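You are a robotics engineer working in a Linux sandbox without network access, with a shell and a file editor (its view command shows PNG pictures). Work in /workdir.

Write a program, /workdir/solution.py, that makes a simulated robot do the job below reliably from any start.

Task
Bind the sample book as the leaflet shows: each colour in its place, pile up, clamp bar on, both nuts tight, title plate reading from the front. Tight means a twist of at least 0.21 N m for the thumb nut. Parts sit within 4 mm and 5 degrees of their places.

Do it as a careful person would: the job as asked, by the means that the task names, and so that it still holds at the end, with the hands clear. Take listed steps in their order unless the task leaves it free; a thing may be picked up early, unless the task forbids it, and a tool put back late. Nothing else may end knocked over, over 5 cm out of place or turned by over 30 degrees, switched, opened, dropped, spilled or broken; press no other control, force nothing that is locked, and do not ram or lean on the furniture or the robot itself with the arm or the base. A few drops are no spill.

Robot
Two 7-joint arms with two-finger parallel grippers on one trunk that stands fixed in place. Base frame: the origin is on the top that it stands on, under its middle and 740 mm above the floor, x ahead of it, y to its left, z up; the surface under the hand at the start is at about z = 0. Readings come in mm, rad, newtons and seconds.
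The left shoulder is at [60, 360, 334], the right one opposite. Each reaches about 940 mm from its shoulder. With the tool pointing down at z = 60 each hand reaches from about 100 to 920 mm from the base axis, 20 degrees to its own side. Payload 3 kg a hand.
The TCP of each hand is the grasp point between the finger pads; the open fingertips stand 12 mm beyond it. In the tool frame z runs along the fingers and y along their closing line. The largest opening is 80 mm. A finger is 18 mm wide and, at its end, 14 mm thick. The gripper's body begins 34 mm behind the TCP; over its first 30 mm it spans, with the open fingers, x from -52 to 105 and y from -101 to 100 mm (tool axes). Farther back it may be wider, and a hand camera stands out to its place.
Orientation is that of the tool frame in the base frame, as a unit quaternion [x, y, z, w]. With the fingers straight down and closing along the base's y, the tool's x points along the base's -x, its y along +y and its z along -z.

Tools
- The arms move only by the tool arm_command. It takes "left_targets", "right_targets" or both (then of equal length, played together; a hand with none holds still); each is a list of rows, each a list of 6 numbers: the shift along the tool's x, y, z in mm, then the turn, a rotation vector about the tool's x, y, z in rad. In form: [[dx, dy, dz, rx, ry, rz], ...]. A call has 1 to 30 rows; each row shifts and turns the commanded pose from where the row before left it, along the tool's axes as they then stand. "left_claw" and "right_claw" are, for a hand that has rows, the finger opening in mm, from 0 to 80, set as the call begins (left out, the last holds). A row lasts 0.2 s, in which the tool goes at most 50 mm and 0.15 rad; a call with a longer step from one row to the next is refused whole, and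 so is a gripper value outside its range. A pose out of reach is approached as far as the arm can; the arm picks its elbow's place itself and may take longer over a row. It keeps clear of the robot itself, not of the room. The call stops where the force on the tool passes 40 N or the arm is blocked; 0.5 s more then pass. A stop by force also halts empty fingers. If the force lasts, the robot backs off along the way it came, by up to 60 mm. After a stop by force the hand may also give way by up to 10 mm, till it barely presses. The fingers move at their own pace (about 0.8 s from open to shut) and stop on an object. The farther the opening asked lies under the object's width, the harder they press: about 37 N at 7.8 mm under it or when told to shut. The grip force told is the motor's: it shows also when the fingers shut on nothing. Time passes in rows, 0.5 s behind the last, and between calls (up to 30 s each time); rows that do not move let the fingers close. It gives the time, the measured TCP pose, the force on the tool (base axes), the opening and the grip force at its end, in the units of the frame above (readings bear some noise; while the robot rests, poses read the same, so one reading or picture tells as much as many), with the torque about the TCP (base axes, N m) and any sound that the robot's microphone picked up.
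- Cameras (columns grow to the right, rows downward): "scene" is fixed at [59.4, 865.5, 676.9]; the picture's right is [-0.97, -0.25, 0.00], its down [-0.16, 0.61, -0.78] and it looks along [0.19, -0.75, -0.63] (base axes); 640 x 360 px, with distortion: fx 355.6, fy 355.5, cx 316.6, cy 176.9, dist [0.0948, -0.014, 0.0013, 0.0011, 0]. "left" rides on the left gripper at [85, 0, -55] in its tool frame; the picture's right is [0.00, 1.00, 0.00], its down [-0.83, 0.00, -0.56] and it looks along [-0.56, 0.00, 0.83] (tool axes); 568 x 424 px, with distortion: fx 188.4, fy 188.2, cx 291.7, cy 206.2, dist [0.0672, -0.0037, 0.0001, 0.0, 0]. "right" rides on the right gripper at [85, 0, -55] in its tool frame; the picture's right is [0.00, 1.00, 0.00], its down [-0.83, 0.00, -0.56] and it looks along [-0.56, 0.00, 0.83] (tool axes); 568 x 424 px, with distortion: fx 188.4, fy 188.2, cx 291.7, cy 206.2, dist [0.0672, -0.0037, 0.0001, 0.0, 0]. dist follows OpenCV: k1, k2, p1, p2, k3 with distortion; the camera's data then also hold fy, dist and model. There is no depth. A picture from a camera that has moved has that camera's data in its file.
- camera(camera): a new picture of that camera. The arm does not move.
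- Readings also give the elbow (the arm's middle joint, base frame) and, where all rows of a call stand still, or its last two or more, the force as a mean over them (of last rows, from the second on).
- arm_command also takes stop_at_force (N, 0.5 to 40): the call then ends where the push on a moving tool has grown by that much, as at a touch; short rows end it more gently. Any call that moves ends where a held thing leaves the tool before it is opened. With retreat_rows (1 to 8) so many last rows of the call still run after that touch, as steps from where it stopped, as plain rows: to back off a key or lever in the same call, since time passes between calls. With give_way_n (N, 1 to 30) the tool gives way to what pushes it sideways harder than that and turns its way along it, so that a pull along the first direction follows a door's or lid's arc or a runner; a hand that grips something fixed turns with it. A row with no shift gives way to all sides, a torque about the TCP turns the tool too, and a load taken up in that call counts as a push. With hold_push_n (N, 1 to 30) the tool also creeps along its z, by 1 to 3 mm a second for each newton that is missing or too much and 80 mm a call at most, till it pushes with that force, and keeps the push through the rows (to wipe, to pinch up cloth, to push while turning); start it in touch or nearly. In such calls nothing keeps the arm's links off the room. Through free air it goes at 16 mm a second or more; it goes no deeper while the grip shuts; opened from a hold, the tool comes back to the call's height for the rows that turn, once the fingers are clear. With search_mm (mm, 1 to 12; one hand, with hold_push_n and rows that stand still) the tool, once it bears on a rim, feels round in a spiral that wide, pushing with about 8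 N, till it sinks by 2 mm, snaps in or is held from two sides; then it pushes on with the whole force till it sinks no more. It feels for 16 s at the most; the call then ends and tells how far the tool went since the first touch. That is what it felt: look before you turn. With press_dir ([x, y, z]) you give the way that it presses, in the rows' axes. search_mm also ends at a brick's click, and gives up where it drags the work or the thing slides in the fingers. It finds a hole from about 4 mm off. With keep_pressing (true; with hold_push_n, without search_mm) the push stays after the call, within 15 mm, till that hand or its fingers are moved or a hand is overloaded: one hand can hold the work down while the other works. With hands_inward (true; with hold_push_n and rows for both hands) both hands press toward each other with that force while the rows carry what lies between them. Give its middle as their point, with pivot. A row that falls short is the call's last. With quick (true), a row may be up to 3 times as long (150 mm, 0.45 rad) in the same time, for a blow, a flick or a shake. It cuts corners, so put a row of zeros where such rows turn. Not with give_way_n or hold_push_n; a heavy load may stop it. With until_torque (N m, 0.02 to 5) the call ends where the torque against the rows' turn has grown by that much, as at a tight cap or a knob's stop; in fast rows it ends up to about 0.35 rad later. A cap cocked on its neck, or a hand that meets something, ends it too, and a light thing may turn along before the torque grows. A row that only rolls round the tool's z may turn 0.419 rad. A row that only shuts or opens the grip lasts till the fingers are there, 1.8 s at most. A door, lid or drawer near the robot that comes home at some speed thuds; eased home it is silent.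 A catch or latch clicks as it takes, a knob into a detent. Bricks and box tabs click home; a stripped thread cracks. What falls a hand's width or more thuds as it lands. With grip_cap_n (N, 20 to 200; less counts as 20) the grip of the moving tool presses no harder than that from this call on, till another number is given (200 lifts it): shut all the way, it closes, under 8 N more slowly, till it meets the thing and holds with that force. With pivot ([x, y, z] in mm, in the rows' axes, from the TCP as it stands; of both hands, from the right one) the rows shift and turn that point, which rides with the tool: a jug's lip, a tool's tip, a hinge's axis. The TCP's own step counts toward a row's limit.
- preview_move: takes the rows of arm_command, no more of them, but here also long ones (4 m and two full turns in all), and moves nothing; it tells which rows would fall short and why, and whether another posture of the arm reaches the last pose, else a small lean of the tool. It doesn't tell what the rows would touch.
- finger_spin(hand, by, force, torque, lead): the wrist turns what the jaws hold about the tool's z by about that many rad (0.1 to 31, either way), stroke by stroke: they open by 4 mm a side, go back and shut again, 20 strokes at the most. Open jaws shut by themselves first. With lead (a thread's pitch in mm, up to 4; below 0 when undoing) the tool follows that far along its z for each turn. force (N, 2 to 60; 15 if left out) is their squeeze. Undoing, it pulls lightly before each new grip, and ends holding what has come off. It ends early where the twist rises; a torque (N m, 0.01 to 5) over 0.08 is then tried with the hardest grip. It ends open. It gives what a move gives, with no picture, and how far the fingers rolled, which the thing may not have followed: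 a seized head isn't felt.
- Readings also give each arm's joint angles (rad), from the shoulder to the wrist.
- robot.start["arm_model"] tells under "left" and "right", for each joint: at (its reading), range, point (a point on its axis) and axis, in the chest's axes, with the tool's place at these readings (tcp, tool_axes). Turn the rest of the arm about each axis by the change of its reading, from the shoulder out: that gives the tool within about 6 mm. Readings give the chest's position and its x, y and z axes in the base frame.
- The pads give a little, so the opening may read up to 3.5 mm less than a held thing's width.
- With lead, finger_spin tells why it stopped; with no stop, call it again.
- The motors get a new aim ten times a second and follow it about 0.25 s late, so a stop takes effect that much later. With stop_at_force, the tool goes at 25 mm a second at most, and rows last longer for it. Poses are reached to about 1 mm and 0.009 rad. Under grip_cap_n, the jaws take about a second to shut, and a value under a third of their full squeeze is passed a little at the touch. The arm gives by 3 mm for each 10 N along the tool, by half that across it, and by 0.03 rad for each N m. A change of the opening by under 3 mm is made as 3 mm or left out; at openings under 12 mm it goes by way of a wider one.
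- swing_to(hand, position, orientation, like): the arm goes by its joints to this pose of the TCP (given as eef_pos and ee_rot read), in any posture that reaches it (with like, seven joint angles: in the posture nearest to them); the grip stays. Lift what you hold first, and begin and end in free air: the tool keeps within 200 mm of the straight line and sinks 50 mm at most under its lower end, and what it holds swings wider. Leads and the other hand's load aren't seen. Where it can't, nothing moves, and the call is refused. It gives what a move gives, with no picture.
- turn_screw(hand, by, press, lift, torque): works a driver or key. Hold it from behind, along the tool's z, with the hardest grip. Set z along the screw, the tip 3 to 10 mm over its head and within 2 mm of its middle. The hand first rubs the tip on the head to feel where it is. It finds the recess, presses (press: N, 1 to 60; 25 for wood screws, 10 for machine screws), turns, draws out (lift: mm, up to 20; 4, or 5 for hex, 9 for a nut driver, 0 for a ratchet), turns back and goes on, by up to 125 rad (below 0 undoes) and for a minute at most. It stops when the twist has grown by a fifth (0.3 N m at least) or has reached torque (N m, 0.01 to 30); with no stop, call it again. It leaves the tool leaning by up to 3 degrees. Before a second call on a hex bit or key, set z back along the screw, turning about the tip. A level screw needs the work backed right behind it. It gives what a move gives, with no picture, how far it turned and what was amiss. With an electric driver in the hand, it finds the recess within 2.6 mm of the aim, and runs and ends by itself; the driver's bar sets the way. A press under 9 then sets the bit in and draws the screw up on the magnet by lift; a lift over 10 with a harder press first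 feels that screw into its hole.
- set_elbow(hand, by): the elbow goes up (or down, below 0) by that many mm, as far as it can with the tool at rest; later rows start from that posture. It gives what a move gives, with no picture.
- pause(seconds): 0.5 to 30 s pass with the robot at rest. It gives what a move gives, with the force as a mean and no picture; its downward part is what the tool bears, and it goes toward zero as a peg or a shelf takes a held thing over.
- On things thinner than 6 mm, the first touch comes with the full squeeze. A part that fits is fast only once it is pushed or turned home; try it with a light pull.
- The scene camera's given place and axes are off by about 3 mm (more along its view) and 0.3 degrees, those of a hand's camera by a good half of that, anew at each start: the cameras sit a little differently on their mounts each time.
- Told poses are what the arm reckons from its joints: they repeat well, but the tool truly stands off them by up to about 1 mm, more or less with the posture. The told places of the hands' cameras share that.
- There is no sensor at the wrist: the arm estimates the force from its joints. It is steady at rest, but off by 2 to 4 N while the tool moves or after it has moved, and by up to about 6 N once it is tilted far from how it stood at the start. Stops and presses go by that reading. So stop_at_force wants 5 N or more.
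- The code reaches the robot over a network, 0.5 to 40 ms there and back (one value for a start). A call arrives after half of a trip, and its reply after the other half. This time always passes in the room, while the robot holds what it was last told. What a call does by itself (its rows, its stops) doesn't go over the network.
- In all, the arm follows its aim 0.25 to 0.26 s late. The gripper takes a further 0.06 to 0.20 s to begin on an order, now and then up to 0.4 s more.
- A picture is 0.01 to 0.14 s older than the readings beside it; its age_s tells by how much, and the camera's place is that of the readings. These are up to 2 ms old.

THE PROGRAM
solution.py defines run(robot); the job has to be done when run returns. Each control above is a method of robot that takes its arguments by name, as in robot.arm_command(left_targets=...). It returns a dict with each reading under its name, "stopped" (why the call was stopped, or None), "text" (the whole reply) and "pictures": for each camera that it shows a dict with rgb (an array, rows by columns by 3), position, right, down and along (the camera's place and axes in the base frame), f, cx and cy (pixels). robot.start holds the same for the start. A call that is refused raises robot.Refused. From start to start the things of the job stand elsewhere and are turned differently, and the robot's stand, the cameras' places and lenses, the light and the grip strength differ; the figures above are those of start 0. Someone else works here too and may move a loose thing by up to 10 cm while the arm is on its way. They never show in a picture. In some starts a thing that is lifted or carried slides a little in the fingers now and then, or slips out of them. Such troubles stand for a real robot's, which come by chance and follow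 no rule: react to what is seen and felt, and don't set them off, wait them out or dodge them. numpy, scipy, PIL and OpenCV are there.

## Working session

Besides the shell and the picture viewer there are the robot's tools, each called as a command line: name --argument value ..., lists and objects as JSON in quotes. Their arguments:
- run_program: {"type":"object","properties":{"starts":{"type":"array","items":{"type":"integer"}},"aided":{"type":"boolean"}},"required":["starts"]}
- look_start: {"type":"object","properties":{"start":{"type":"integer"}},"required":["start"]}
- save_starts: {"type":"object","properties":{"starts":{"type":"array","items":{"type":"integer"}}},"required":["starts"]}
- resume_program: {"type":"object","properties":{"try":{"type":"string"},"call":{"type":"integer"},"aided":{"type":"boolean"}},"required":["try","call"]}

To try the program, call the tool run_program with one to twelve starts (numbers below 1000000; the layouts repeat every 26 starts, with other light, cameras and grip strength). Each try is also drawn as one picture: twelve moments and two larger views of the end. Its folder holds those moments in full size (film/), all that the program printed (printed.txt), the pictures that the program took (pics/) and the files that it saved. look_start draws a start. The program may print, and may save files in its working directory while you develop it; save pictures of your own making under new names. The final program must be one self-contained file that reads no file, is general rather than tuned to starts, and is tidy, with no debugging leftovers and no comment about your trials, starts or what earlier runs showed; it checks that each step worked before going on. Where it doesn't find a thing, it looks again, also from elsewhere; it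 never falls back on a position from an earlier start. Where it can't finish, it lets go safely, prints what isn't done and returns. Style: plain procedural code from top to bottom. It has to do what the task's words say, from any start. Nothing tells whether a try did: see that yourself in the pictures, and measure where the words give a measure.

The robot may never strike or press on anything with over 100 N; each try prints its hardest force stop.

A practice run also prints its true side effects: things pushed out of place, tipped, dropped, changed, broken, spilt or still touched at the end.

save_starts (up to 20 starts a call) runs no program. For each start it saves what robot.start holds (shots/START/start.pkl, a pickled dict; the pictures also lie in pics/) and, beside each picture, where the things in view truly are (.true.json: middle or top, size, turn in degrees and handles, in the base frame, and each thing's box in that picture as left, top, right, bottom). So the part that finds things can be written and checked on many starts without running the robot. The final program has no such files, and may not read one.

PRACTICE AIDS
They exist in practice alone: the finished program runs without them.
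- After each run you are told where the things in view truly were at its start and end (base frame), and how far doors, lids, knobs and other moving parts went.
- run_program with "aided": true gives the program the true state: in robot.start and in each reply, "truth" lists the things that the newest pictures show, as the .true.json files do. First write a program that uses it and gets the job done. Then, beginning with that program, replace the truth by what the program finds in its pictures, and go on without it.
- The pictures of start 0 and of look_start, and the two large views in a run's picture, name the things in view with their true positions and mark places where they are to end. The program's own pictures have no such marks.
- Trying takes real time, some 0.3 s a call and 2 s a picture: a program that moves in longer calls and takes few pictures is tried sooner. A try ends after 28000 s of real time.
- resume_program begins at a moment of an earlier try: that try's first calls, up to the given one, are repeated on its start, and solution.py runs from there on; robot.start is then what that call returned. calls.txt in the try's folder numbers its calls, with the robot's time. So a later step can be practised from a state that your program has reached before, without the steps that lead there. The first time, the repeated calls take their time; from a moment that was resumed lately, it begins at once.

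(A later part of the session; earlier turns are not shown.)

```bash
cd /workdir; cat dev/dbg.py dev/build.py dev/lg.sh; cat dev/t19.py dev/t20.py dev/t4.py; nproc; ls runs
```

```text
# ================================================================ dev hooks
import pickle as _pk, time as _tm, traceback as _tb
_LOG = open('log.txt', 'w'); _D = {'all': [], 'n': 0, 'depth': 0, 'job': None, 'truth': {}}
def _f(x):
    if isinstance(x, np.ndarray) and x.shape == (4, 4):
        t = tilt_of(x); return '[%.1f %.1f %.1f y%.1f t%.1f]' % (*x[:3, 3], yaw_of(x), t if t < 90 else np.degrees(np.arctan2(x[2, 0], -x[2, 2])))
    if isinstance(x, np.ndarray): return str(np.round(x, 1)) if x.size < 8 else '<a>'
    if isinstance(x, dict): return ''
    if isinstance(x, (list, tuple, set)): return '(' + ','.join(_f(y) for y in x) + ')' if len(x) < 5 else '<%d>' % len(x)
    if isinstance(x, (float, np.floating)): return '%.2f' % x
    return str(x)
def _log(*a): print(' ' * _D['depth'] + ' '.join(_f(x) for x in a), file=_LOG, flush=True)
def _wrap(name, pre=False):
    f = globals()[name]
    def g(*a, **k):
        if pre: _log('>' + name, *a[1:], '#%d' % _D['n']); _D['depth'] += 1
        try: r = f(*a, **k)
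        finally:
            if pre: _D['depth'] -= 1
        _log(name, *(a[1:] if not pre else ()), '->', r)
        return r
    globals()[name] = g
for _n in ['fit_part', 'take', 'put_in', 'lay_down', 'look_for', 'get_bearings', 'set_on_post', 'set_in_pocket', 'thread_on', 'tighten', 'tighten_again']:
    if _n in globals(): _wrap(_n, True)
for _n in ['twist_now', 'reach_for', 'line_up', 'sink', 'sits', 'free_spot']:
    if _n in globals(): _wrap(_n)
_travel = travel
def travel(job, hand, goal, *a, **k):
    r = _travel(job, hand, goal, *a, **k)
    if not r: _log('travel FAILED', hand, goal)
    return r
def _tr(name):
    t = _D['truth'].get(name if 'nut' not in name else 'x')
    if 'nut' in name: return [(t['centre'], t['yaw'], t['tilt']) for t in _D['all'] if 'nut' in t['name']]
    return ('truth', t['centre'], t['yaw'], t['tilt']) if t else ()
_fit = fit_closely
def fit_closely(view, part, guess, spread):
    r = _fit(view, part, guess, spread)
    if r[1] > 0.5 or spread[0] == 3:
        n = [n for n in PARTS if PARTS[n] is part][0]
        _log('fit', n, r, 'off', inverse(guess) @ r[0], *_tr(n))
    return r
_fb = fit_board
def fit_board(job, hand, view):
    r = _fb(job, hand, view); _log('board', r, job['board'], *_tr('sample board')); return r
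_see = see
def see(job, hand, name, centre):
    r = _see(job, hand, name, centre); _log('see', name, r, job['loose'].get(name) if r else '', *_tr(name)); return r
_rng = np.random.default_rng(); _dropped = set()
_lu = line_up
def line_up(job, hand, name, grip):
    if _DROP and name not in _dropped and list(PARTS).index(name) > _D.get('hard', -1) and holds(job, hand, name):
        _dropped.add(name); seat = seat_for(job, name, hand, grip)
        if seat is not None and _rng.random() < _DROP:
            goal = viewing_pose(job, seat @ grip, seat)
            if _travel(job, hand, goal, (PARTS[name], inverse(grip)), without=name):
                a = _rng.uniform(0, 6.283); u = np.array([np.cos(a), np.sin(a), 0])
                p = moved(job['board'], [_rng.uniform(-130, 95), _rng.uniform(-115, 115), 0]) - (goal @ inverse(grip))[:3, 3]; p[2] = 0
                if move(job, hand, [frame(*p - 25 * u) @ goal], 30):
                    move(job, hand, [frame(*p + 10 * u) @ goal], 18, **{hand + '_claw': 80.0})
                    set_fingers(job, hand, 80); _log('INJECTED DROP', name, tool_now(job, hand) @ inverse(grip)); return None
    return _lu(job, hand, name, grip)
class _Robot:
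    def __init__(s, r): s.r = r; s.start = r.start; s.Refused = r.Refused
    def __getattr__(s, n):
        f = getattr(s.r, n)
        def g(**k):
            _D['n'] += 1
            r = f(**k)
            if n == 'camera':
                job = _D['job']; h = k['camera']
                _D['truth'] = {t['name']: t for t in r.get('truth') or []}
                _D['all'] = r.get('truth') or []
                p = dict(r['pictures'][h]); p['rgb'] = cv2.imencode('.jpg', p['rgb'], [1, 96])[1] if _JPG else p['rgb']
                _pk.dump({'pic': p, 'r': {k: v for k, v in job['reading'].items() if k not in ('pictures', 'text')}, 'truth': [t for t in r.get('truth') or [] if any(w in t['name'] for w in ('swatch', 'nut', 'bar', 'plate', 'board', 'leaflet'))], 'hand': h,
                          'job': {k: v for k, v in job.items() if k not in ('robot', 'reading')}}, open('v%04d.pkl' % _D['n'], 'wb'))
                _log('pic', _D['n'], h, tool_now(job, h))
            elif n == 'arm_command' and 'stop_at_force' in k and r['stopped'] and k['stop_at_force'] in (7, 12) and r['left_eef_pos' if 'left_targets' in k else 'right_eef_pos'][2] < 24:
                _log('touch', r['left_eef_pos' if 'left_targets' in k else 'right_eef_pos'])
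            elif n == 'preview_move':
                if 'every row is in reach' not in r['text']: _log('preview:', r['text'][:170].replace('\n', ' '))
            elif r['stopped'] and 'force on the tool changed' not in r['stopped'] or n != 'arm_command':
                _log('!!', '#%d' % _D['n'], 't%.0f' % r['clock'], r['left_eef_pos' if 'left_targets' in k else 'right_eef_pos'], (r['stopped'] or '').split(';')[0][11:200], r['text'].split('\n')[-1][:300] if n != 'arm_command' else '')
            if n != 'camera' and n != 'preview_move':
                for l in r['text'].split('\n'):
                    if 'sound' in l or 'heard' in l or 'microphone' in l: _log('!!', l[:150])
            return r
        return g
_JPG = False
_gb = get_bearings
def get_bearings(job):
    _D['job'] = job
    if _RESUME:
        st = _pk.load(open(_RESUME, 'rb')); job.update(st['job']); _D['n'] = st['n']
        job['reading'] = job['robot'].arm_command(left_targets=[[0.] * 6]); return True
    r = _gb(job); _log({k: 0 for k in job}, 'loose', len(job['loose']), 'missing', [n for n in PARTS if n not in job['loose']], job['board'], job['leaflet'])
    if r and _DROP: _D['hard'] = max([i for i, n in enumerate(PARTS) if n in job['loose'] and next(grips(job, n, job['loose'][n]), None) is None], default=-1)
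    return r
_fp = fit_part
def fit_part(job, name):
    if name in job['placed']: return 'left'
    _pk.dump({'job': {k: v for k, v in job.items() if k not in ('robot', 'reading')}, 'n': _D['n']}, open('state_%s.pkl' % name.replace(' ', '_'), 'wb'))
    if name == _STOP: raise SystemExit
    return _fp(job, name)
_run = run
def run(robot):
    try: _run(_Robot(robot))
    except SystemExit: pass
    except Exception: _log(_tb.format_exc()); print(_tb.format_exc()[-400:])
    _log('cpu', _tm.process_time())
import sys
a=dict(x.split('=',1) for x in sys.argv[1:] if '=' in x)
s=open('/workdir/dev/p1.py').read()+open('/workdir/dev/p2.py').read()
if 'final' not in sys.argv:
    if 'extra' in a: s+=open('/workdir/dev/'+a['extra']).read()
    d=open('/workdir/dev/dbg.py').read()
    if 'resume' in a:
        import base64
        d=d.replace("_pk.load(open(_RESUME, 'rb'))","_pk.loads(__import__('base64').b64decode(%r))"%base64.b64encode(open(a['resume'],'rb').read()))
    s+='\n_RESUME=%r\n_STOP=%r\n_DROP=%r\n'%(a.get('resume'),a.get('stop'),float(a.get('drop',0)))+d
compile(s,'s','exec')
open('/workdir/solution.py','w').write(s)
#!/bin/bash
# compact log view
grep -v "pic \|^ *>take\|>put_in\|>thread\|>set_\|^fit_part\|fit sample\|^ *board\|preview:\|line_up.*)$\|^ *lay_down\|free_spot" $1/log.txt | sed 's/ swatch//g; s/ from \[[^]]*\]//; s/\.00//g; s/twist_now [a-z]* ->/tw/; s/ *sink .*-> /sk /; s/; the commanded pose.*//; s/the torque grew by the amount asked/TQ/; s/ (left hand)//; s/ (right hand)//' | cut -c1-${2:-150} | awk '/^ *(tw|sk) /{printf "%s ",$2;next} /travel FAILED/{tf++; next} /^  fit /{if(nf++>0) next} !/^  fit /{nf=0} {if(tf){printf "(%d travels failed) ",tf; tf=0}; print}'
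# fit_nut against truth
import glob,time
from t4 import *
rng=np.random.default_rng(1)
def cases():
    out=[];cnt={}
    for run in sorted(glob.glob('../runs/027_*')):
        for f in sorted(glob.glob(run+'/v*.pkl')):
            d=pickle.load(open(f,'rb')); h=d['hand']
            if not d['job']['tint'] or len(d['job']['placed'])<11: continue
            for t in d['truth']:
                if 'nut' in t['name']:
                    c=np.array(t['centre']); dist=np.linalg.norm(np.array(d['pic']['position'])-c)
                    if dist<300 and not 70<c[2]<80:
                        k=(run,tuple(np.round(c/4)),t['tilt'],dist//60); cnt[k]=cnt.get(k,0)+1
                        if cnt[k]<=(3 if t['tilt']>5 or 12<c[2]<70 else 1): out.append((run.split('/')[-1],int(f[-8:-4]),c,t['tilt'],dist))
    return out
import os
if not os.path.exists('cache/nc.pkl'): pickle.dump(cases(),open('cache/nc.pkl','wb'))
C=pickle.load(open('cache/nc.pkl','rb'))
ims=[];res=[]
for run,n,c,tilt,dist in C:
    v,d=lv(run,n)
    if sample(v['mask'],project(v,c[None]),cv2.INTER_NEAREST)[0]==0: continue
    t0=time.time();g=frame(*(c+rng.normal(size=3)*3-[0,0,7.5]))
    p,s=fit_nut(v,d['job']['tint'][d['hand']],g); e=moved(p,[0,0,7.5])-c
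    res.append((dist,tilt,tilt_of(p),s,*e,c[2]))
    bad=abs(tilt_of(p)-tilt)>(8 if dist<130 else 14) or np.linalg.norm(e)>dist/35
    if bad and dist<float(sys.argv[1]):
        print(run[-2:],n,'d%d z%d tilt %d -> %d s%.2f'%(dist,c[2],tilt,tilt_of(p),s),e.round(1))
        if s>0 and len(ims)<24:
            patch,seen,filled,hole,cover,bore,rgb=fit_nut.debug
            def im(a,b):
                o=np.zeros(seen.shape+(3,));o[seen]=np.stack([a,a-b,a-b],1).clip(0,1)*255;return o
            x=cv2.resize(np.hstack([rgb.clip(0,255),im(filled,hole),im(cover,bore)]).astype(np.uint8),None,fx=3.5,fy=3.5,interpolation=cv2.INTER_NEAREST)
            cv2.putText(x,'%s/%d %d>%d'%(run[-2:],n,tilt,tilt_of(p)),(2,12),0,.45,(0,255,0),1);ims.append(x)
R=np.array(res);print(len(R),time.time()-t0)
for lo,hi in ((0,130),(130,200),(200,300)):
    r=R[(R[:,0]>lo)&(R[:,0]<=hi)];print(lo,hi,len(r),'tilt err',np.percentile(abs(r[:,2]-r[:,1]),[50,90]).round(1),'score',np.percentile(r[:,3],[5,50]).round(2),'pos med',np.median(r[:,4:7],0).round(1),'abs90',np.percentile(abs(r[:,4:7]),90,0).round(1))
if ims: vis.save('a.png',vis.tile(ims,4))
from t4 import *
exec(open('p2.py').read())
ims=[]
for run,n in [a.split('/') for a in sys.argv[1:]]:
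    v,d=lv('027_start'+run,int(n)); job=d['job']; t=[t for t in d['truth'] if 'board' in t['name']]
    g=ground_map(v,v['pose'][:2,3],job['tint'][d['hand']])
    sc,p=search(g,BOARD)[0]; print(run,n,t and (t[0]['centre'],t[0]['yaw']),round(sc,2),p[:2,3].round(1),round(yaw_of(p),1))
    ims.append(cv2.resize(d['pic']['rgb'],(536,400))); ims.append(np.dstack([(likeness(g,BOARD['colour'])*255*g['seen']+60*~g['seen']).astype(np.uint8)]*3))
vis.save('a.png',np.vstack([np.hstack(ims[i:i+4]) for i in range(0,len(ims),4)]))
import sys,pickle
from p1 import *
import vis
from t1 import show,tool_of
def lv(run,n):
    d=pickle.load(open('../runs/%s/v%04d.pkl'%(run,n),'rb'));h=d['hand']
    return make_view(d['pic'],tool_of(d['r'],h),d['r'][h+'_finger_gap'],d['job']['mount'][h]),d
def draw(im,v,pts,col=(0,255,0),k=1):
    for u in project(v,pts): cv2.circle(im,(int(round((u[0]+.5)*k-.5)),int(round((u[1]+.5)*k-.5))),1,col,-1)
if __name__=='__main__':
    run=sys.argv[1];ims=[]
    for n in sys.argv[2:]:
        v,d=lv(run,int(n));ims.append(show(v))
    vis.save('a.png',vis.tile(ims,2))
2
002_start1
004_start1
005_start1
006_start0
006_start2
007_start26
007_start27
007_start28
007_start29
007_start30
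007_start31
007_start32
007_start33
007_start34
008_start35
008_start36
008_start37
008_start38
008_start39
008_start40
008_start41
008_start42
008_start43
009_start44
009_start45
009_start46
009_start47
009_start48
009_start49
009_start50
009_start51
010_start32
011_start1
012_start1
013_start1
014_start1
015_start0
016_start0
017_start0
018_start0
019_start0
020_start0
021_start0
022_start0
023_start0
024_start0
025_start0
026_start52
026_start53
026_start54
027_start57
027_start58
027_start61
027_start63
027_start67
027_start68
027_start69
027_start73
027_start74
027_start75
027_start77
027_start80
```

```bash
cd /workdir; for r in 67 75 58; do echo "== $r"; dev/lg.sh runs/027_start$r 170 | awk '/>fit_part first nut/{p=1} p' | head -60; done
```

```text
== 67
>fit_part first nut #398
(1 travels failed)   reach_for first nut False -> (left,[0.0 0.0 17.6 y15.0 t23.0],39.40,None)
  see first nut True [265.1 410.8 0.0 y-0.0 t0.0] ((265,410,8),51,0) ((332,-182,8),109,0)
 take -> (left,[-0.1 -0.1 17.4 y15.1 t23.3])
  line_up left first nut [-0.1 -0.1 17.4 y15.1 t23.3] -> None
  >lay_down left first nut [-0.1 -0.1 17.4 y15.1 t23.3] #410
 put_in -> None
  reach_for first nut False -> (left,[0.0 0.0 15.0 y15.0 t-0.0],47.40,None)
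  see first nut True [378.1 445.3 0.0 y-0.0 t0.0] ((379,445,8),51,0) ((332,-182,8),109,0)
 take -> (left,[0.1 0.8 14.7 y15.1 t-0.1])
  fit first nut ([318.9 85.2 98.1 y-15.5 t0.5],0.78) off [-0.6 1.1 0.4 y0.0 t0.3] ((320,85,105),34,0) ((332,-182,8),109,0)
14.79 14.69 14.59 14.79 14.69 14.59 14.49 14.49 7.89   set_on_post -> True
 put_in -> [424.1 27.3 73.5 y-0.3 t0.4]
 >tighten left first nut [424.1 27.3 73.5 y-0.3 t0.4] #469
-0.05   !! #474 t661 (423.40,28.70,85.50) row 7: TQ 
0.12 0 0.01 0.13 0.04 -0.03 0.16 0.06 0 -0.02   !! #523 t743 (423.70,25.50,85.50) row 15: TQ 
0.14 0.20 0.05 0.17 0.16 0.05   !! #550 t783 (423.70,27,84.50) row 15: TQ 
0.10 0.12 0.17 0.38 0.23 0.08 0.21 0.10   !! #588 t843 (424.50,28.40,84.70) row 10: TQ 
0.40 0.49 0.57  tighten -> True
 fit first nut ([425.0 27.3 64.5 y-1.7 t0.9],0.93) off [1.3 -0.5 -1.0 y0.0 t0.8] ((425,28,73),-13,0) ((332,-182,8),109,0)
 sits left first nut -> True
>fit_part second nut #599
  reach_for second nut False -> (right,[0.0 0.0 15.0 y45.0 t-0.0],47.40,None)
  see second nut True [332.5 -181.7 0.0 y0.0 t0.0] ((425,28,73),-13,0) ((332,-182,8),109,0)
 take -> (right,[0.1 0.0 15.1 y45.0 t-0.2])
  fit second nut ([314.6 88.7 95.3 y-46.5 t0.3],0.93) off [-1.0 -0.2 -1.3 y0.0 t0.1] ((425,28,73),-13,0) ((315,88,102),66,1)
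6.57   set_on_post -> True
 put_in -> [427.9 142.9 72.3 y-1.4 t0.0]
 >tighten right second nut [427.9 142.9 72.3 y-1.4 t0.0] #616
0.05   !! #621 t886 (428.40,143.40,85.30) row 6: TQ 
0.24 0.19 0.13 0.15 0.05   !! #635 t902 (428.40,143.70,86) row 6: TQ 
0.13 0.21 0.14 0.18 0.12 0.06   !! #660 t939 (427.70,143.20,85.40) row 7: TQ 
0.31 0.15 0.21 0.18 0.29 0.18 0.17 0.05   !! #691 t989 (428.50,142.80,86.10) row 9: TQ 
0.04 0.15 0.22 0.33 0.17 0.21 -0.04   !! #721 t1035 (427.70,142.50,85.30) row 6: TQ 
0.37 0.12 0.09 0.08 0.29 0.02   !! #744 t1072 (428,142.10,85.60) row 8: TQ 
0.14 0.14 0.33 0.18 0.25 0.34   !! #768 t1107 (428.20,143.30,83.50) row 12: TQ 
0.77 0.90 0.51  tighten -> True
 fit second nut ([428.4 142.8 64.7 y-1.6 t0.7],0.93) off [1.3 0.6 -0.9 y0.0 t0.7] ((424,28,73),-13,0) ((427,142,73),20,0)
 sits right second nut -> True
>tighten_again right first nut #779
 >tighten right first nut [423.9 28.3 65.5 y-1.6 t0.0] #783
0.40   !! #790 t1135 (423.60,28,84.90) row 4: TQ 
0.43 0.58 0.36 0.41 0.46 0.17 0.15 0.20   !! #804 t1153 (423.70,27.80,85) row 4: TQ 
0.59 0.43 0.50 0.35 0.39 0.19 -0.02   !! #818 t1170 (424.30,28,84.80) row 4: TQ 
0.64 0.40 0.43 0.35 0.41 0.20 0.02 0.34   !! #835 t1188 (422.90,28,85.20) row 4: TQ 
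0.54 0.66 0.47 0.56  tighten -> True
tighten_again -> True
>tighten_again right second nut #844
 >tighten right second nut [427.1 142.3 65.5 y-1.6 t0.0] #848
0.11   !! #853 t1212 (427.30,141.90,84.50) row 5: TQ 
0.72 0.64 0.50  tighten -> True
tighten_again -> True
>fit_part title plate #861
(1 travels failed)   reach_for title plate False -> (right,[0.0 -27.3 17.9 y90.0 t40.0],0,[ 0. 56.  0.])
  see title plate True [245.5 -378.3 0.0 y-73.2 t0.0] truth (246,-379,7) -73 0
  see title plate True [290.3 -364.3 0.0 y-72.9 t0.0] truth (291,-365,7) -73 0
(5 travels failed)   reach_for title plate False -> (left,[0.0 0.0 18.1 y-0.0 t-8.0],36,None)
  see title plate True [290.1 -365.3 0.0 y-73.3 t0.0] truth (291,-365,7) -73 0
 take -> (left,[0.1 -0.3 18.4 y-0.0 t-8.0])
  fit title plate ([338.4 130.3 99.7 y-91.9 t0.3],0.87) off [-0.0 -0.8 -0.3 y-0.3 t0.1] truth (339,131,107) -91 0
== 75
>fit_part first nut #592
  reach_for first nut False -> (right,[0.0 0.0 15.0 y15.0 t-0.0],47.40,None)
  see first nut True [377.9 -249.4 0.0 y0.0 t0.0] ((284,402,8),-124,0) ((378,-250,8),-126,0)
 take -> (right,[-0.1 0.3 15.4 y14.7 t0.1])
  fit first nut ([319.2 87.6 98.9 y-14.7 t0.5],0.70) off [-1.0 1.5 0.5 y0.0 t0.3] ((284,402,8),-124,0) ((320,86,106),-141,0)
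14.18 13.78 7.48   set_on_post -> True
 put_in -> [426.4 29.3 73.0 y-0.2 t0.3]
 >tighten right first nut [426.4 29.3 73.0 y-0.2 t0.3] #618
0.06 -0.03 -0.04 0.04 -0.02 -0.04 0.04 -0.02 0.01 -0.01 0.02 0.05 0.01 -0.14   !! #708 t1199 (426.90,29.50,83.30) row 10: TQ 
0.05 0.03 0.04 0.02 0 0.04   !! #731 t1233 (427.80,29.30,83.30) row 8: TQ 
0.29 0.27 0.13 0.16 0.09 -0.14   !! #745 t1250 (427.20,29.30,83.50) row 6: TQ 
0.28 0.14 0.16 0.09 -0.08   !! #759 t1266 (427.10,28.90,82.20) row 6: TQ 
0.27 0.18 0.18 0.12 0.08 -0.08   !! #771 t1281 (426.30,29.80,82.50) row 5: TQ 
0.18 0.26 0.26 0.22 0.11 0.09 -0.18 0.02   !! #785 t1297 (426.60,29.50,81.60) row 6: TQ 
0.19 0.25 0.10 0.04 0.02   !! #796 t1311 (426.50,29.20,81.90) row 6: TQ 
0.31 0.25 0.24 0.24 0.13 -0.04 -0.03   !! #809 t1327 (426.40,29.90,82.30) row 6: TQ 
0.17 0.16 0.11 0.20 0.08 0.03   !! #824 t1344 (427.20,29.60,81.80) row 6: TQ 
0.35 0.16 0.29 0.18 0.14 -0.10 0.05   !! #837 t1360 (426.30,29.80,81.80) row 6: TQ 
0.16 0.23 0.11 0.11 0.01 0.01   !! #852 t1377 (426.30,30.10,82) row 10: TQ 
0.26 0.23 0.27 -0.02 0.18   !! #859 t1386 (428.40,29.20,78.50) row 3: the held thing left the tool 
-0.08  tighten -> False
 sits right first nut -> False
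 >look_for first nut #879
  see first nut True [425.7 -11.8 57.7 y0.0 t0.0] ((284,402,8),-124,0) ((423,-9,73),170,0)
 look_for -> True
  reach_for first nut False -> (right,[0.0 0.0 15.0 y60.0 t-0.0],47.40,None)
  see first nut True [422.8 -6.9 63.5 y0.0 t0.0] ((284,402,8),-124,0) ((423,-9,73),170,0)
  reach_for first nut False -> (right,[0.0 0.0 15.0 y45.0 t-0.0],47.40,None)
  see first nut True [423.3 -7.3 63.9 y0.0 t0.0] ((284,402,8),-124,0) ((423,-9,73),170,0)
 take -> (right,[0.6 -0.1 15.2 y45.0 t-0.0])
  fit first nut ([320.8 86.7 89.6 y-44.8 t1.3],0.56) off [1.4 2.7 -0.4 y0.0 t1.0] ((284,402,8),-124,0) ((318,85,99),113,11)
  line_up right first nut [0.6 -0.1 15.2 y45.0 t-0.0] -> None
  >lay_down right first nut [0.6 -0.1 15.2 y45.0 t-0.0] #904
   !! #907 t1456 (181.40,96.20,84) row 3: the force on the tool passed its limit at 40 N (the readings are from after the stop) 
 put_in -> None
  reach_for first nut False -> (right,[0.0 0.0 15.0 y120.0 t-0.0],47.40,None)
  see first nut False  ((284,402,8),-124,0) ((186,96,73),112,0)
  >look_for first nut #914
   see first nut True [187.2 96.5 62.2 y0.0 t0.0] ((284,402,8),-124,0) ((187,96,73),112,0)
  look_for -> True
  reach_for first nut False -> (right,[0.0 0.0 15.0 y75.0 t-0.0],47.40,None)
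  see first nut False  ((284,402,8),-124,0) ((187,96,73),112,0)
  >look_for first nut #924
   see first nut True [186.9 96.5 63.6 y0.0 t0.0] ((284,402,8),-124,0) ((187,96,73),112,0)
  look_for -> True
(1 travels failed)   reach_for first nut False -> (right,[0.0 0.0 15.0 y75.0 t-0.0],47.40,None)
  see first nut True [186.3 97.8 62.3 y0.0 t0.0] ((284,402,8),-124,0) ((187,96,73),112,0)
 take -> (right,[-0.3 -0.1 15.9 y75.0 t-0.1])
  fit first nut ([320.1 87.1 95.2 y-74.7 t1.8],0.70) off [-0.9 2.4 -2.3 y0.0 t1.7] ((284,402,8),-124,0) ((317,86,105),25,8)
  line_up right first nut [-0.3 -0.1 15.9 y75.0 t-0.1] -> None
  >lay_down right first nut [-0.3 -0.1 15.9 y75.0 t-0.1] #950
   !! #953 t1534 (180.90,96.30,77.70) row 4: the force on the tool passed its limit at 40 N (the readings are from after the stop) 
 put_in -> None
  reach_for first nut False -> (right,[0.0 0.0 15.0 y150.0 t-0.0],47.40,None)
  see first nut True [179.2 97.9 65.2 y0.0 t0.0] ((284,402,8),-124,0) ((180,97,73),23,0)
  reach_for first nut False -> (right,[0.0 0.0 15.0 y150.0 t-0.0],47.40,None)
  see first nut True [179.8 98.6 63.3 y0.0 t0.0] ((284,402,8),-124,0) ((180,97,73),23,0)
 take -> (right,[0.6 0.2 15.0 y150.4 t-0.2])
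  fit first nut ([316.6 88.0 88.7 y-150.2 t7.4],1) off [3.1 -2.9 -1.3 y0.0 t1.2] ((284,402,8),-124,0) ((315,87,97),-64,10)
  line_up right first nut [0.6 0.2 15.0 y150.4 t-0.2] -> None
== 58
>fit_part first nut #521
  reach_for first nut False -> (left,[0.0 0.0 16.1 y15.0 t8.0],47.40,None)
  see first nut True [337.7 415.1 0.0 y0.0 t0.0] ((337,415,8),148,0) ((361,-279,8),18,0)
 take -> (left,[-0.1 0.2 16.9 y15.0 t7.7])
  line_up left first nut [-0.1 0.2 16.9 y15.0 t7.7] -> None
  >lay_down left first nut [-0.1 0.2 16.9 y15.0 t7.7] #533
 put_in -> None
  reach_for first nut False -> (left,[0.0 0.0 15.0 y15.0 t-0.0],47.40,None)
  see first nut True [386.4 412.5 0.0 y0.0 t0.0] ((386,413,8),148,0) ((361,-279,8),18,0)
  !! #549 t884 (386.50,412.70,75.20) row 6: the held thing left the tool 
  >look_for first nut #552
   see first nut True [407.9 368.6 0.0 y10.3 t0.0] ((407,369,8),-69,180) ((361,-279,8),18,0)
  look_for -> True
 take -> None
  reach_for first nut False -> (left,[0.0 0.0 15.0 y-15.0 t-0.0],47.40,None)
  see first nut True [405.0 369.0 0.0 y7.4 t0.0] ((407,369,8),-69,180) ((361,-279,8),18,0)
 take -> (left,[0.2 -0.9 14.7 y-14.6 t-0.2])
  fit first nut ([318.1 85.2 96.3 y13.9 t0.6],0.56) off [0.5 -0.4 1.0 y-0.0 t0.2] ((320,85,107),-68,180) ((361,-279,8),18,0)
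6.70   set_on_post -> True
 put_in -> [428.9 27.6 72.0 y0.2 t0.0]
 >tighten left first nut [428.9 27.6 72.0 y0.2 t0.0] #573
 tighten -> False
 fit first nut ([430.1 28.0 65.3 y-0.1 t0.0],0.15) off [1.3 0.8 0.2 y-0.0 t0.0] ((397,26,63),-113,0) ((361,-279,8),18,0)
 fit first nut ([428.8 27.4 65.7 y-0.1 t0.0],0) off [0.0 0.0 0.0 y-0.0 t0.0] ((397,26,63),-113,0) ((361,-279,8),18,0)
 fit first nut ([428.7 27.1 65.1 y-0.1 t0.0],0) off [0.0 0.0 -0.0 y-0.0 t0.0] ((397,26,63),-113,0) ((361,-279,8),18,0)
 sits left first nut -> False
 >look_for first nut #589
  see first nut True [397.8 26.2 55.2 y0.0 t0.0] ((397,26,63),-113,0) ((361,-279,8),18,0)
 look_for -> True
  reach_for first nut False -> (left,[0.0 0.0 15.0 y-0.0 t-0.0],47.40,None)
  see first nut True [402.6 26.5 52.7 y0.0 t0.0] ((397,26,63),-113,0) ((361,-279,8),18,0)
  see first nut True [402.7 26.5 52.6 y0.0 t0.0] ((397,26,63),-113,0) ((361,-279,8),18,0)
  reach_for first nut False -> (left,[0.0 0.0 15.0 y-0.0 t-0.0],39.40,None)
  see first nut False  ((397,26,63),-113,0) ((361,-279,8),18,0)
  >look_for first nut #606
   see first nut False  ((397,26,63),-113,0) ((361,-279,8),18,0)
   see first nut True [363.4 13.8 0.0 y0.0 t0.0] ((397,26,63),-113,0) ((361,-279,8),18,0)
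  look_for -> True
  reach_for first nut False -> None
  >look_for first nut #612
   see first nut True [402.1 24.3 49.2 y0.0 t0.0] ((397,26,63),-113,0) ((361,-279,8),18,0)
  look_for -> True
 take -> None
  reach_for first nut False -> (left,[0.0 0.0 16.1 y-0.0 t8.0],34.40,None)
  see first nut False  ((397,26,63),-113,0) ((361,-279,8),18,0)
  >look_for first nut #618
   see first nut True [397.6 26.3 55.1 y0.0 t0.0] ((397,26,63),-113,0) ((361,-279,8),18,0)
  look_for -> True
  reach_for first nut False -> (left,[0.0 0.0 15.0 y-0.0 t-0.0],47.40,None)
  see first nut True [407.7 25.5 44.5 y0.0 t0.0] ((397,26,63),-113,0) ((361,-279,8),18,0)
  reach_for first nut False -> None
  >look_for first nut #624
   see first nut True [402.7 22.6 49.8 y0.0 t0.0] ((397,26,63),-113,0) ((361,-279,8),18,0)
  look_for -> True
 take -> None
  reach_for first nut False -> (left,[0.0 0.0 15.0 y-0.0 t-0.0],34.40,None)
  see first nut True [414.3 24.8 34.8 y0.0 t0.0] ((397,26,63),-113,0) ((361,-279,8),18,0)
  reach_for first nut False -> None
  >look_for first nut #630
   see first nut False  ((397,26,63),-113,0) ((361,-279,8),18,0)
```

```bash
cd /workdir; ls runs/027_start67 | grep -v '^v0\|^state'; grep -h '!!' runs/020_start0/log.txt runs/021_start0/log.txt runs/019_start0/log.txt | cut -c1-420 | tail -22; grep -o "grip_force.*" runs/027_start75/calls.txt | head -3; sed -n 725,750p runs/027_start75/calls.txt | cut -c1-220
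```

```text
calls.txt
film
film.png
log.txt
pics
printed.txt
solution.py
 !!finger_spin #835 t994 (428.70,-70.80,82.70) (249.00,-712.60,340.50)  strokes: 3
 !!finger_spin #838 t1023 (428.00,-71.30,82.70) (249.00,-712.60,340.50)  strokes: 4
 !!finger_spin #841 t1053 (428.60,-70.70,83.30) (249.00,-712.60,340.50)  strokes: 4
 !!finger_spin #844 t1082 (428.50,-70.30,83.30) (249.00,-712.60,340.50)  strokes: 4
 !!finger_spin #847 t1111 (427.90,-69.90,83.30) (249.00,-712.60,340.50)  strokes: 4
 !!finger_spin #850 t1131 (428.20,-68.70,83.50) (249.00,-712.60,340.50)  strokes: 3
 !!finger_spin #853 t1157 (427.60,-69.10,85.10) (249.00,-712.60,340.50) the twist at the wrist rose to the torque asked for stopped: the twist at the wrist rose to the torque asked for
 !!finger_spin #856 t1186 (427.50,-68.90,85.50) (249.00,-712.60,340.50) the twist at the wrist rose to the torque asked for stopped: the twist at the wrist rose to the torque asked for
 !!finger_spin #859 t1219 (426.60,-69.10,85.70) (249.00,-712.60,340.50)  strokes: 4
   !!finger_spin #865 t1015 (427.80,-70.90,84.50) (249.00,-712.70,340.70)  strokes: 5
   !!finger_spin #867 t1066 (426.90,-70.30,79.80) (249.00,-712.70,340.70)  strokes: 6
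   !!finger_spin #869 t1109 (427.00,-68.80,95.00) (249.00,-712.70,340.70) the force on the tool changed by as much as was asked; the commanded pose is now the measured one strokes: 3
   !!finger_spin #871 t1114 (426.80,-68.80,94.80) (249.00,-712.70,340.70) the jaws are shut, and hold nothing stopped: the jaws are shut, and hold nothing
   !!finger_spin #873 t1116 (426.80,-68.80,94.80) (249.00,-712.70,340.70) the jaws are shut, and hold nothing stopped: the jaws are shut, and hold nothing
725 1221.1 s arm_command
726 1224.8 s arm_command
727 1225.8 s arm_command
728 1228.8 s arm_command
729 1229.6 s arm_command
730 1230.5 s arm_command
731 1232.7 s arm_command
732 1233.7 s arm_command
733 1234.8 s arm_command
734 1235.9 s arm_command
735 1237.0 s arm_command
736 1238.2 s arm_command
737 1239.3 s arm_command
738 1240.8 s arm_command
739 1242.4 s arm_command
740 1245.4 s arm_command
741 1246.1 s arm_command
742 1246.8 s arm_command
743 1247.5 s arm_command
744 1248.5 s arm_command
745 1250.0 s arm_command
746 1250.9 s arm_command
747 1252.0 s arm_command
748 1253.2 s arm_command
749 1254.3 s arm_command
750 1255.4 s arm_command
```

```bash
cd /workdir; cat > solution.py <<'EOF'
import numpy as np
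def run(robot):
    L=open('log.txt','w'); S={'a':0,'r':robot.start}
    def log(*a): print(*a,file=L,flush=True)
    def truth(tag):
        t=robot.camera(camera='right')['truth']
        n=[x for x in t if 'nut' in x['name'] and x['centre'][2]>50][0]; b=[x for x in t if 'board' in x['name']][0]
        log(tag,'nut',n['centre'],n['yaw'],'board',b['centre'],b['yaw'],'rel',n['yaw']-b['yaw'],'z',S['r']['right_eef_pos'][2])
        if tag=='start': log(n)
    def cmd(rows,**k):
        r=S['r']=robot.arm_command(right_targets=rows,**k); return r
    def yaw():
        from scipy.spatial.transform import Rotation as R
        m=R.from_quat(S['r']['right_ee_rot']).as_matrix(); return np.arctan2(-m[0,1],m[1,1])
    y0=yaw(); p0=np.array(robot.start['right_eef_pos']); p0[2]=84.5
    def regrip():
        cmd([[0]*6],right_claw=40.)
        d=(yaw()-y0+np.pi+1)%(2*np.pi)-np.pi-1
        cmd([[0,0,0,0,0,d/10]]*10)
        from scipy.spatial.transform import Rotation as R
        for _ in range(2):
            m=R.from_quat(S['r']['right_ee_rot']).as_matrix(); e=m.T@(p0-np.array(S['r']['right_eef_pos'])); cmd([[*map(float,e),0,0,0]])
        cmd([[0]*6],right_claw=0.)
        log(' grip',S['r']['right_grip_force'],S['r']['right_finger_gap'],'idle',S['r']['right_ft_torque'][2],'fz',S['r']['right_wrist_force'])
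    def tw(): return '%.2f/%.1f'%(S['r']['right_ft_torque'][2],S['r']['right_finger_gap'])
    truth('start'); regrip()
    r=cmd([[0,0,0,0,0,0.2]]*13,until_torque=0.25); log(r['stopped'],tw()); truth('first')
    for k in range(3):
        regrip(); o=[]
        for i in range(12): cmd([[0,0,0,0,0,0.04]]*2); o.append(tw())
        log(*o); truth('slow')
    for k in range(3):
        regrip(); cmd([[0,0,0,0,0,0.2]]*8); log(tw()); truth('medium')
    for k in range(3):
        regrip(); cmd([[0,0,0,0,0,0.41]]*5); log(tw()); truth('fast')
    regrip()
    r=S['r']=robot.finger_spin(hand='right',by=2,force=60,torque=0.3); log(r['text']); truth('spin')
    for t in (0.15,0.2,0.25,0.3,0.35,0.4):
        regrip(); r=cmd([[0,0,0,0,0,0.05]]*20,until_torque=t); log(t,r['stopped'],tw())
    truth('probe')
    regrip(); cmd([[0,0,0,0,0,0.1]]*10); truth('pre')
    o=[]
    for i in range(10): cmd([[0,0,0,0,0,-0.04]]*2); o.append(tw())
    log('undo',*o); truth('undone')
    for i in range(22):
        o=[]
        for j in range(3): cmd([[0,0,0,0,0,0.02]]); o.append(tw())
        truth('%.0f '%np.degrees(yaw())+' '.join(o))
EOF
```

```text
(no output)
```

resume_program --try "027_start75" --call 730 --aided true

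```text
start 75: the program ran to its end; ended at 1485 s after 254 calls; force stops 0; side effects: wj nut is still touched; picture: runs/028_start75/film.png
truly, at the start (base frame, mm): grey swatch middle [412.0, -81.0, 5.0], turned -102.0 degrees; brown swatch middle [375.0, 249.0, 5.0], turned 101.0 degrees; red swatch middle [401.0, 357.0, 5.0], turned -78.0 degrees; blue swatch middle [546.0, -197.0, 5.0], turned -83.0 degrees; beige swatch middle [454.0, -427.0, 5.0], turned 57.0 degrees; orange swatch middle [644.0, 451.0, 5.0], turned -132.0 degrees; green swatch middle [213.0, -297.0, 5.0], turned 117.0 degrees; purple swatch middle [159.0, 449.0, 5.0], turned 10.0 degrees; black swatch middle [89.0, 138.0, 5.0], turned -160.0 degrees; yellow swatch middle [116.0, -48.0, 5.0], turned 100.0 degrees; clamp bar middle [370.0, 584.0, 5.0], turned -64.0 degrees; title plate middle [362.0, -334.0, 7.0], turned 5.0 degrees; thumb nut middle [284.0, 402.0, 8.0], turned -124.0 degrees; thumb nut middle [378.0, -250.0, 8.0], turned -126.0 degrees; leaflet middle [625.0, 76.0, 133.0], turned -90.0 degrees; sample board middle [340.0, 85.0, 39.0], turned -90.0 degrees
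truly, at the end (base frame, mm): grey swatch middle [366.0, 131.0, 15.0], turned -93.0 degrees; brown swatch middle [360.0, 47.0, 16.0], turned -94.0 degrees; red swatch middle [375.0, 131.0, 24.0], turned -93.0 degrees; blue swatch middle [371.0, 45.0, 24.0], turned -94.0 degrees; beige swatch middle [386.0, 130.0, 33.0], turned -93.0 degrees; orange swatch middle [382.0, 46.0, 33.0], turned -94.0 degrees; green swatch middle [397.0, 129.0, 42.0], turned -93.0 degrees; purple swatch middle [393.0, 45.0, 42.0], turned -94.0 degrees; black swatch middle [408.0, 128.0, 51.0], turned -93.0 degrees; yellow swatch middle [404.0, 44.0, 51.0], turned -94.0 degrees; clamp bar middle [430.0, 85.0, 61.0], turned 87.0 degrees; thumb nut middle [284.0, 402.0, 8.0], turned -124.0 degrees; thumb nut middle [426.0, 28.0, 73.0], turned 171.0 degrees; sample board middle [342.0, 90.0, 39.0], turned -94.0 degrees; leaflet middle [625.0, 76.0, 133.0], turned -90.0 degrees; green packet middle [220.0, 898.0, 9.0], turned -93.0 degrees
truly, parts that move: kit box inner wall turns from 90 (shut) to 0 (open) degrees: -0 at the start, -0 to -0 on the way, -0 at the end
```

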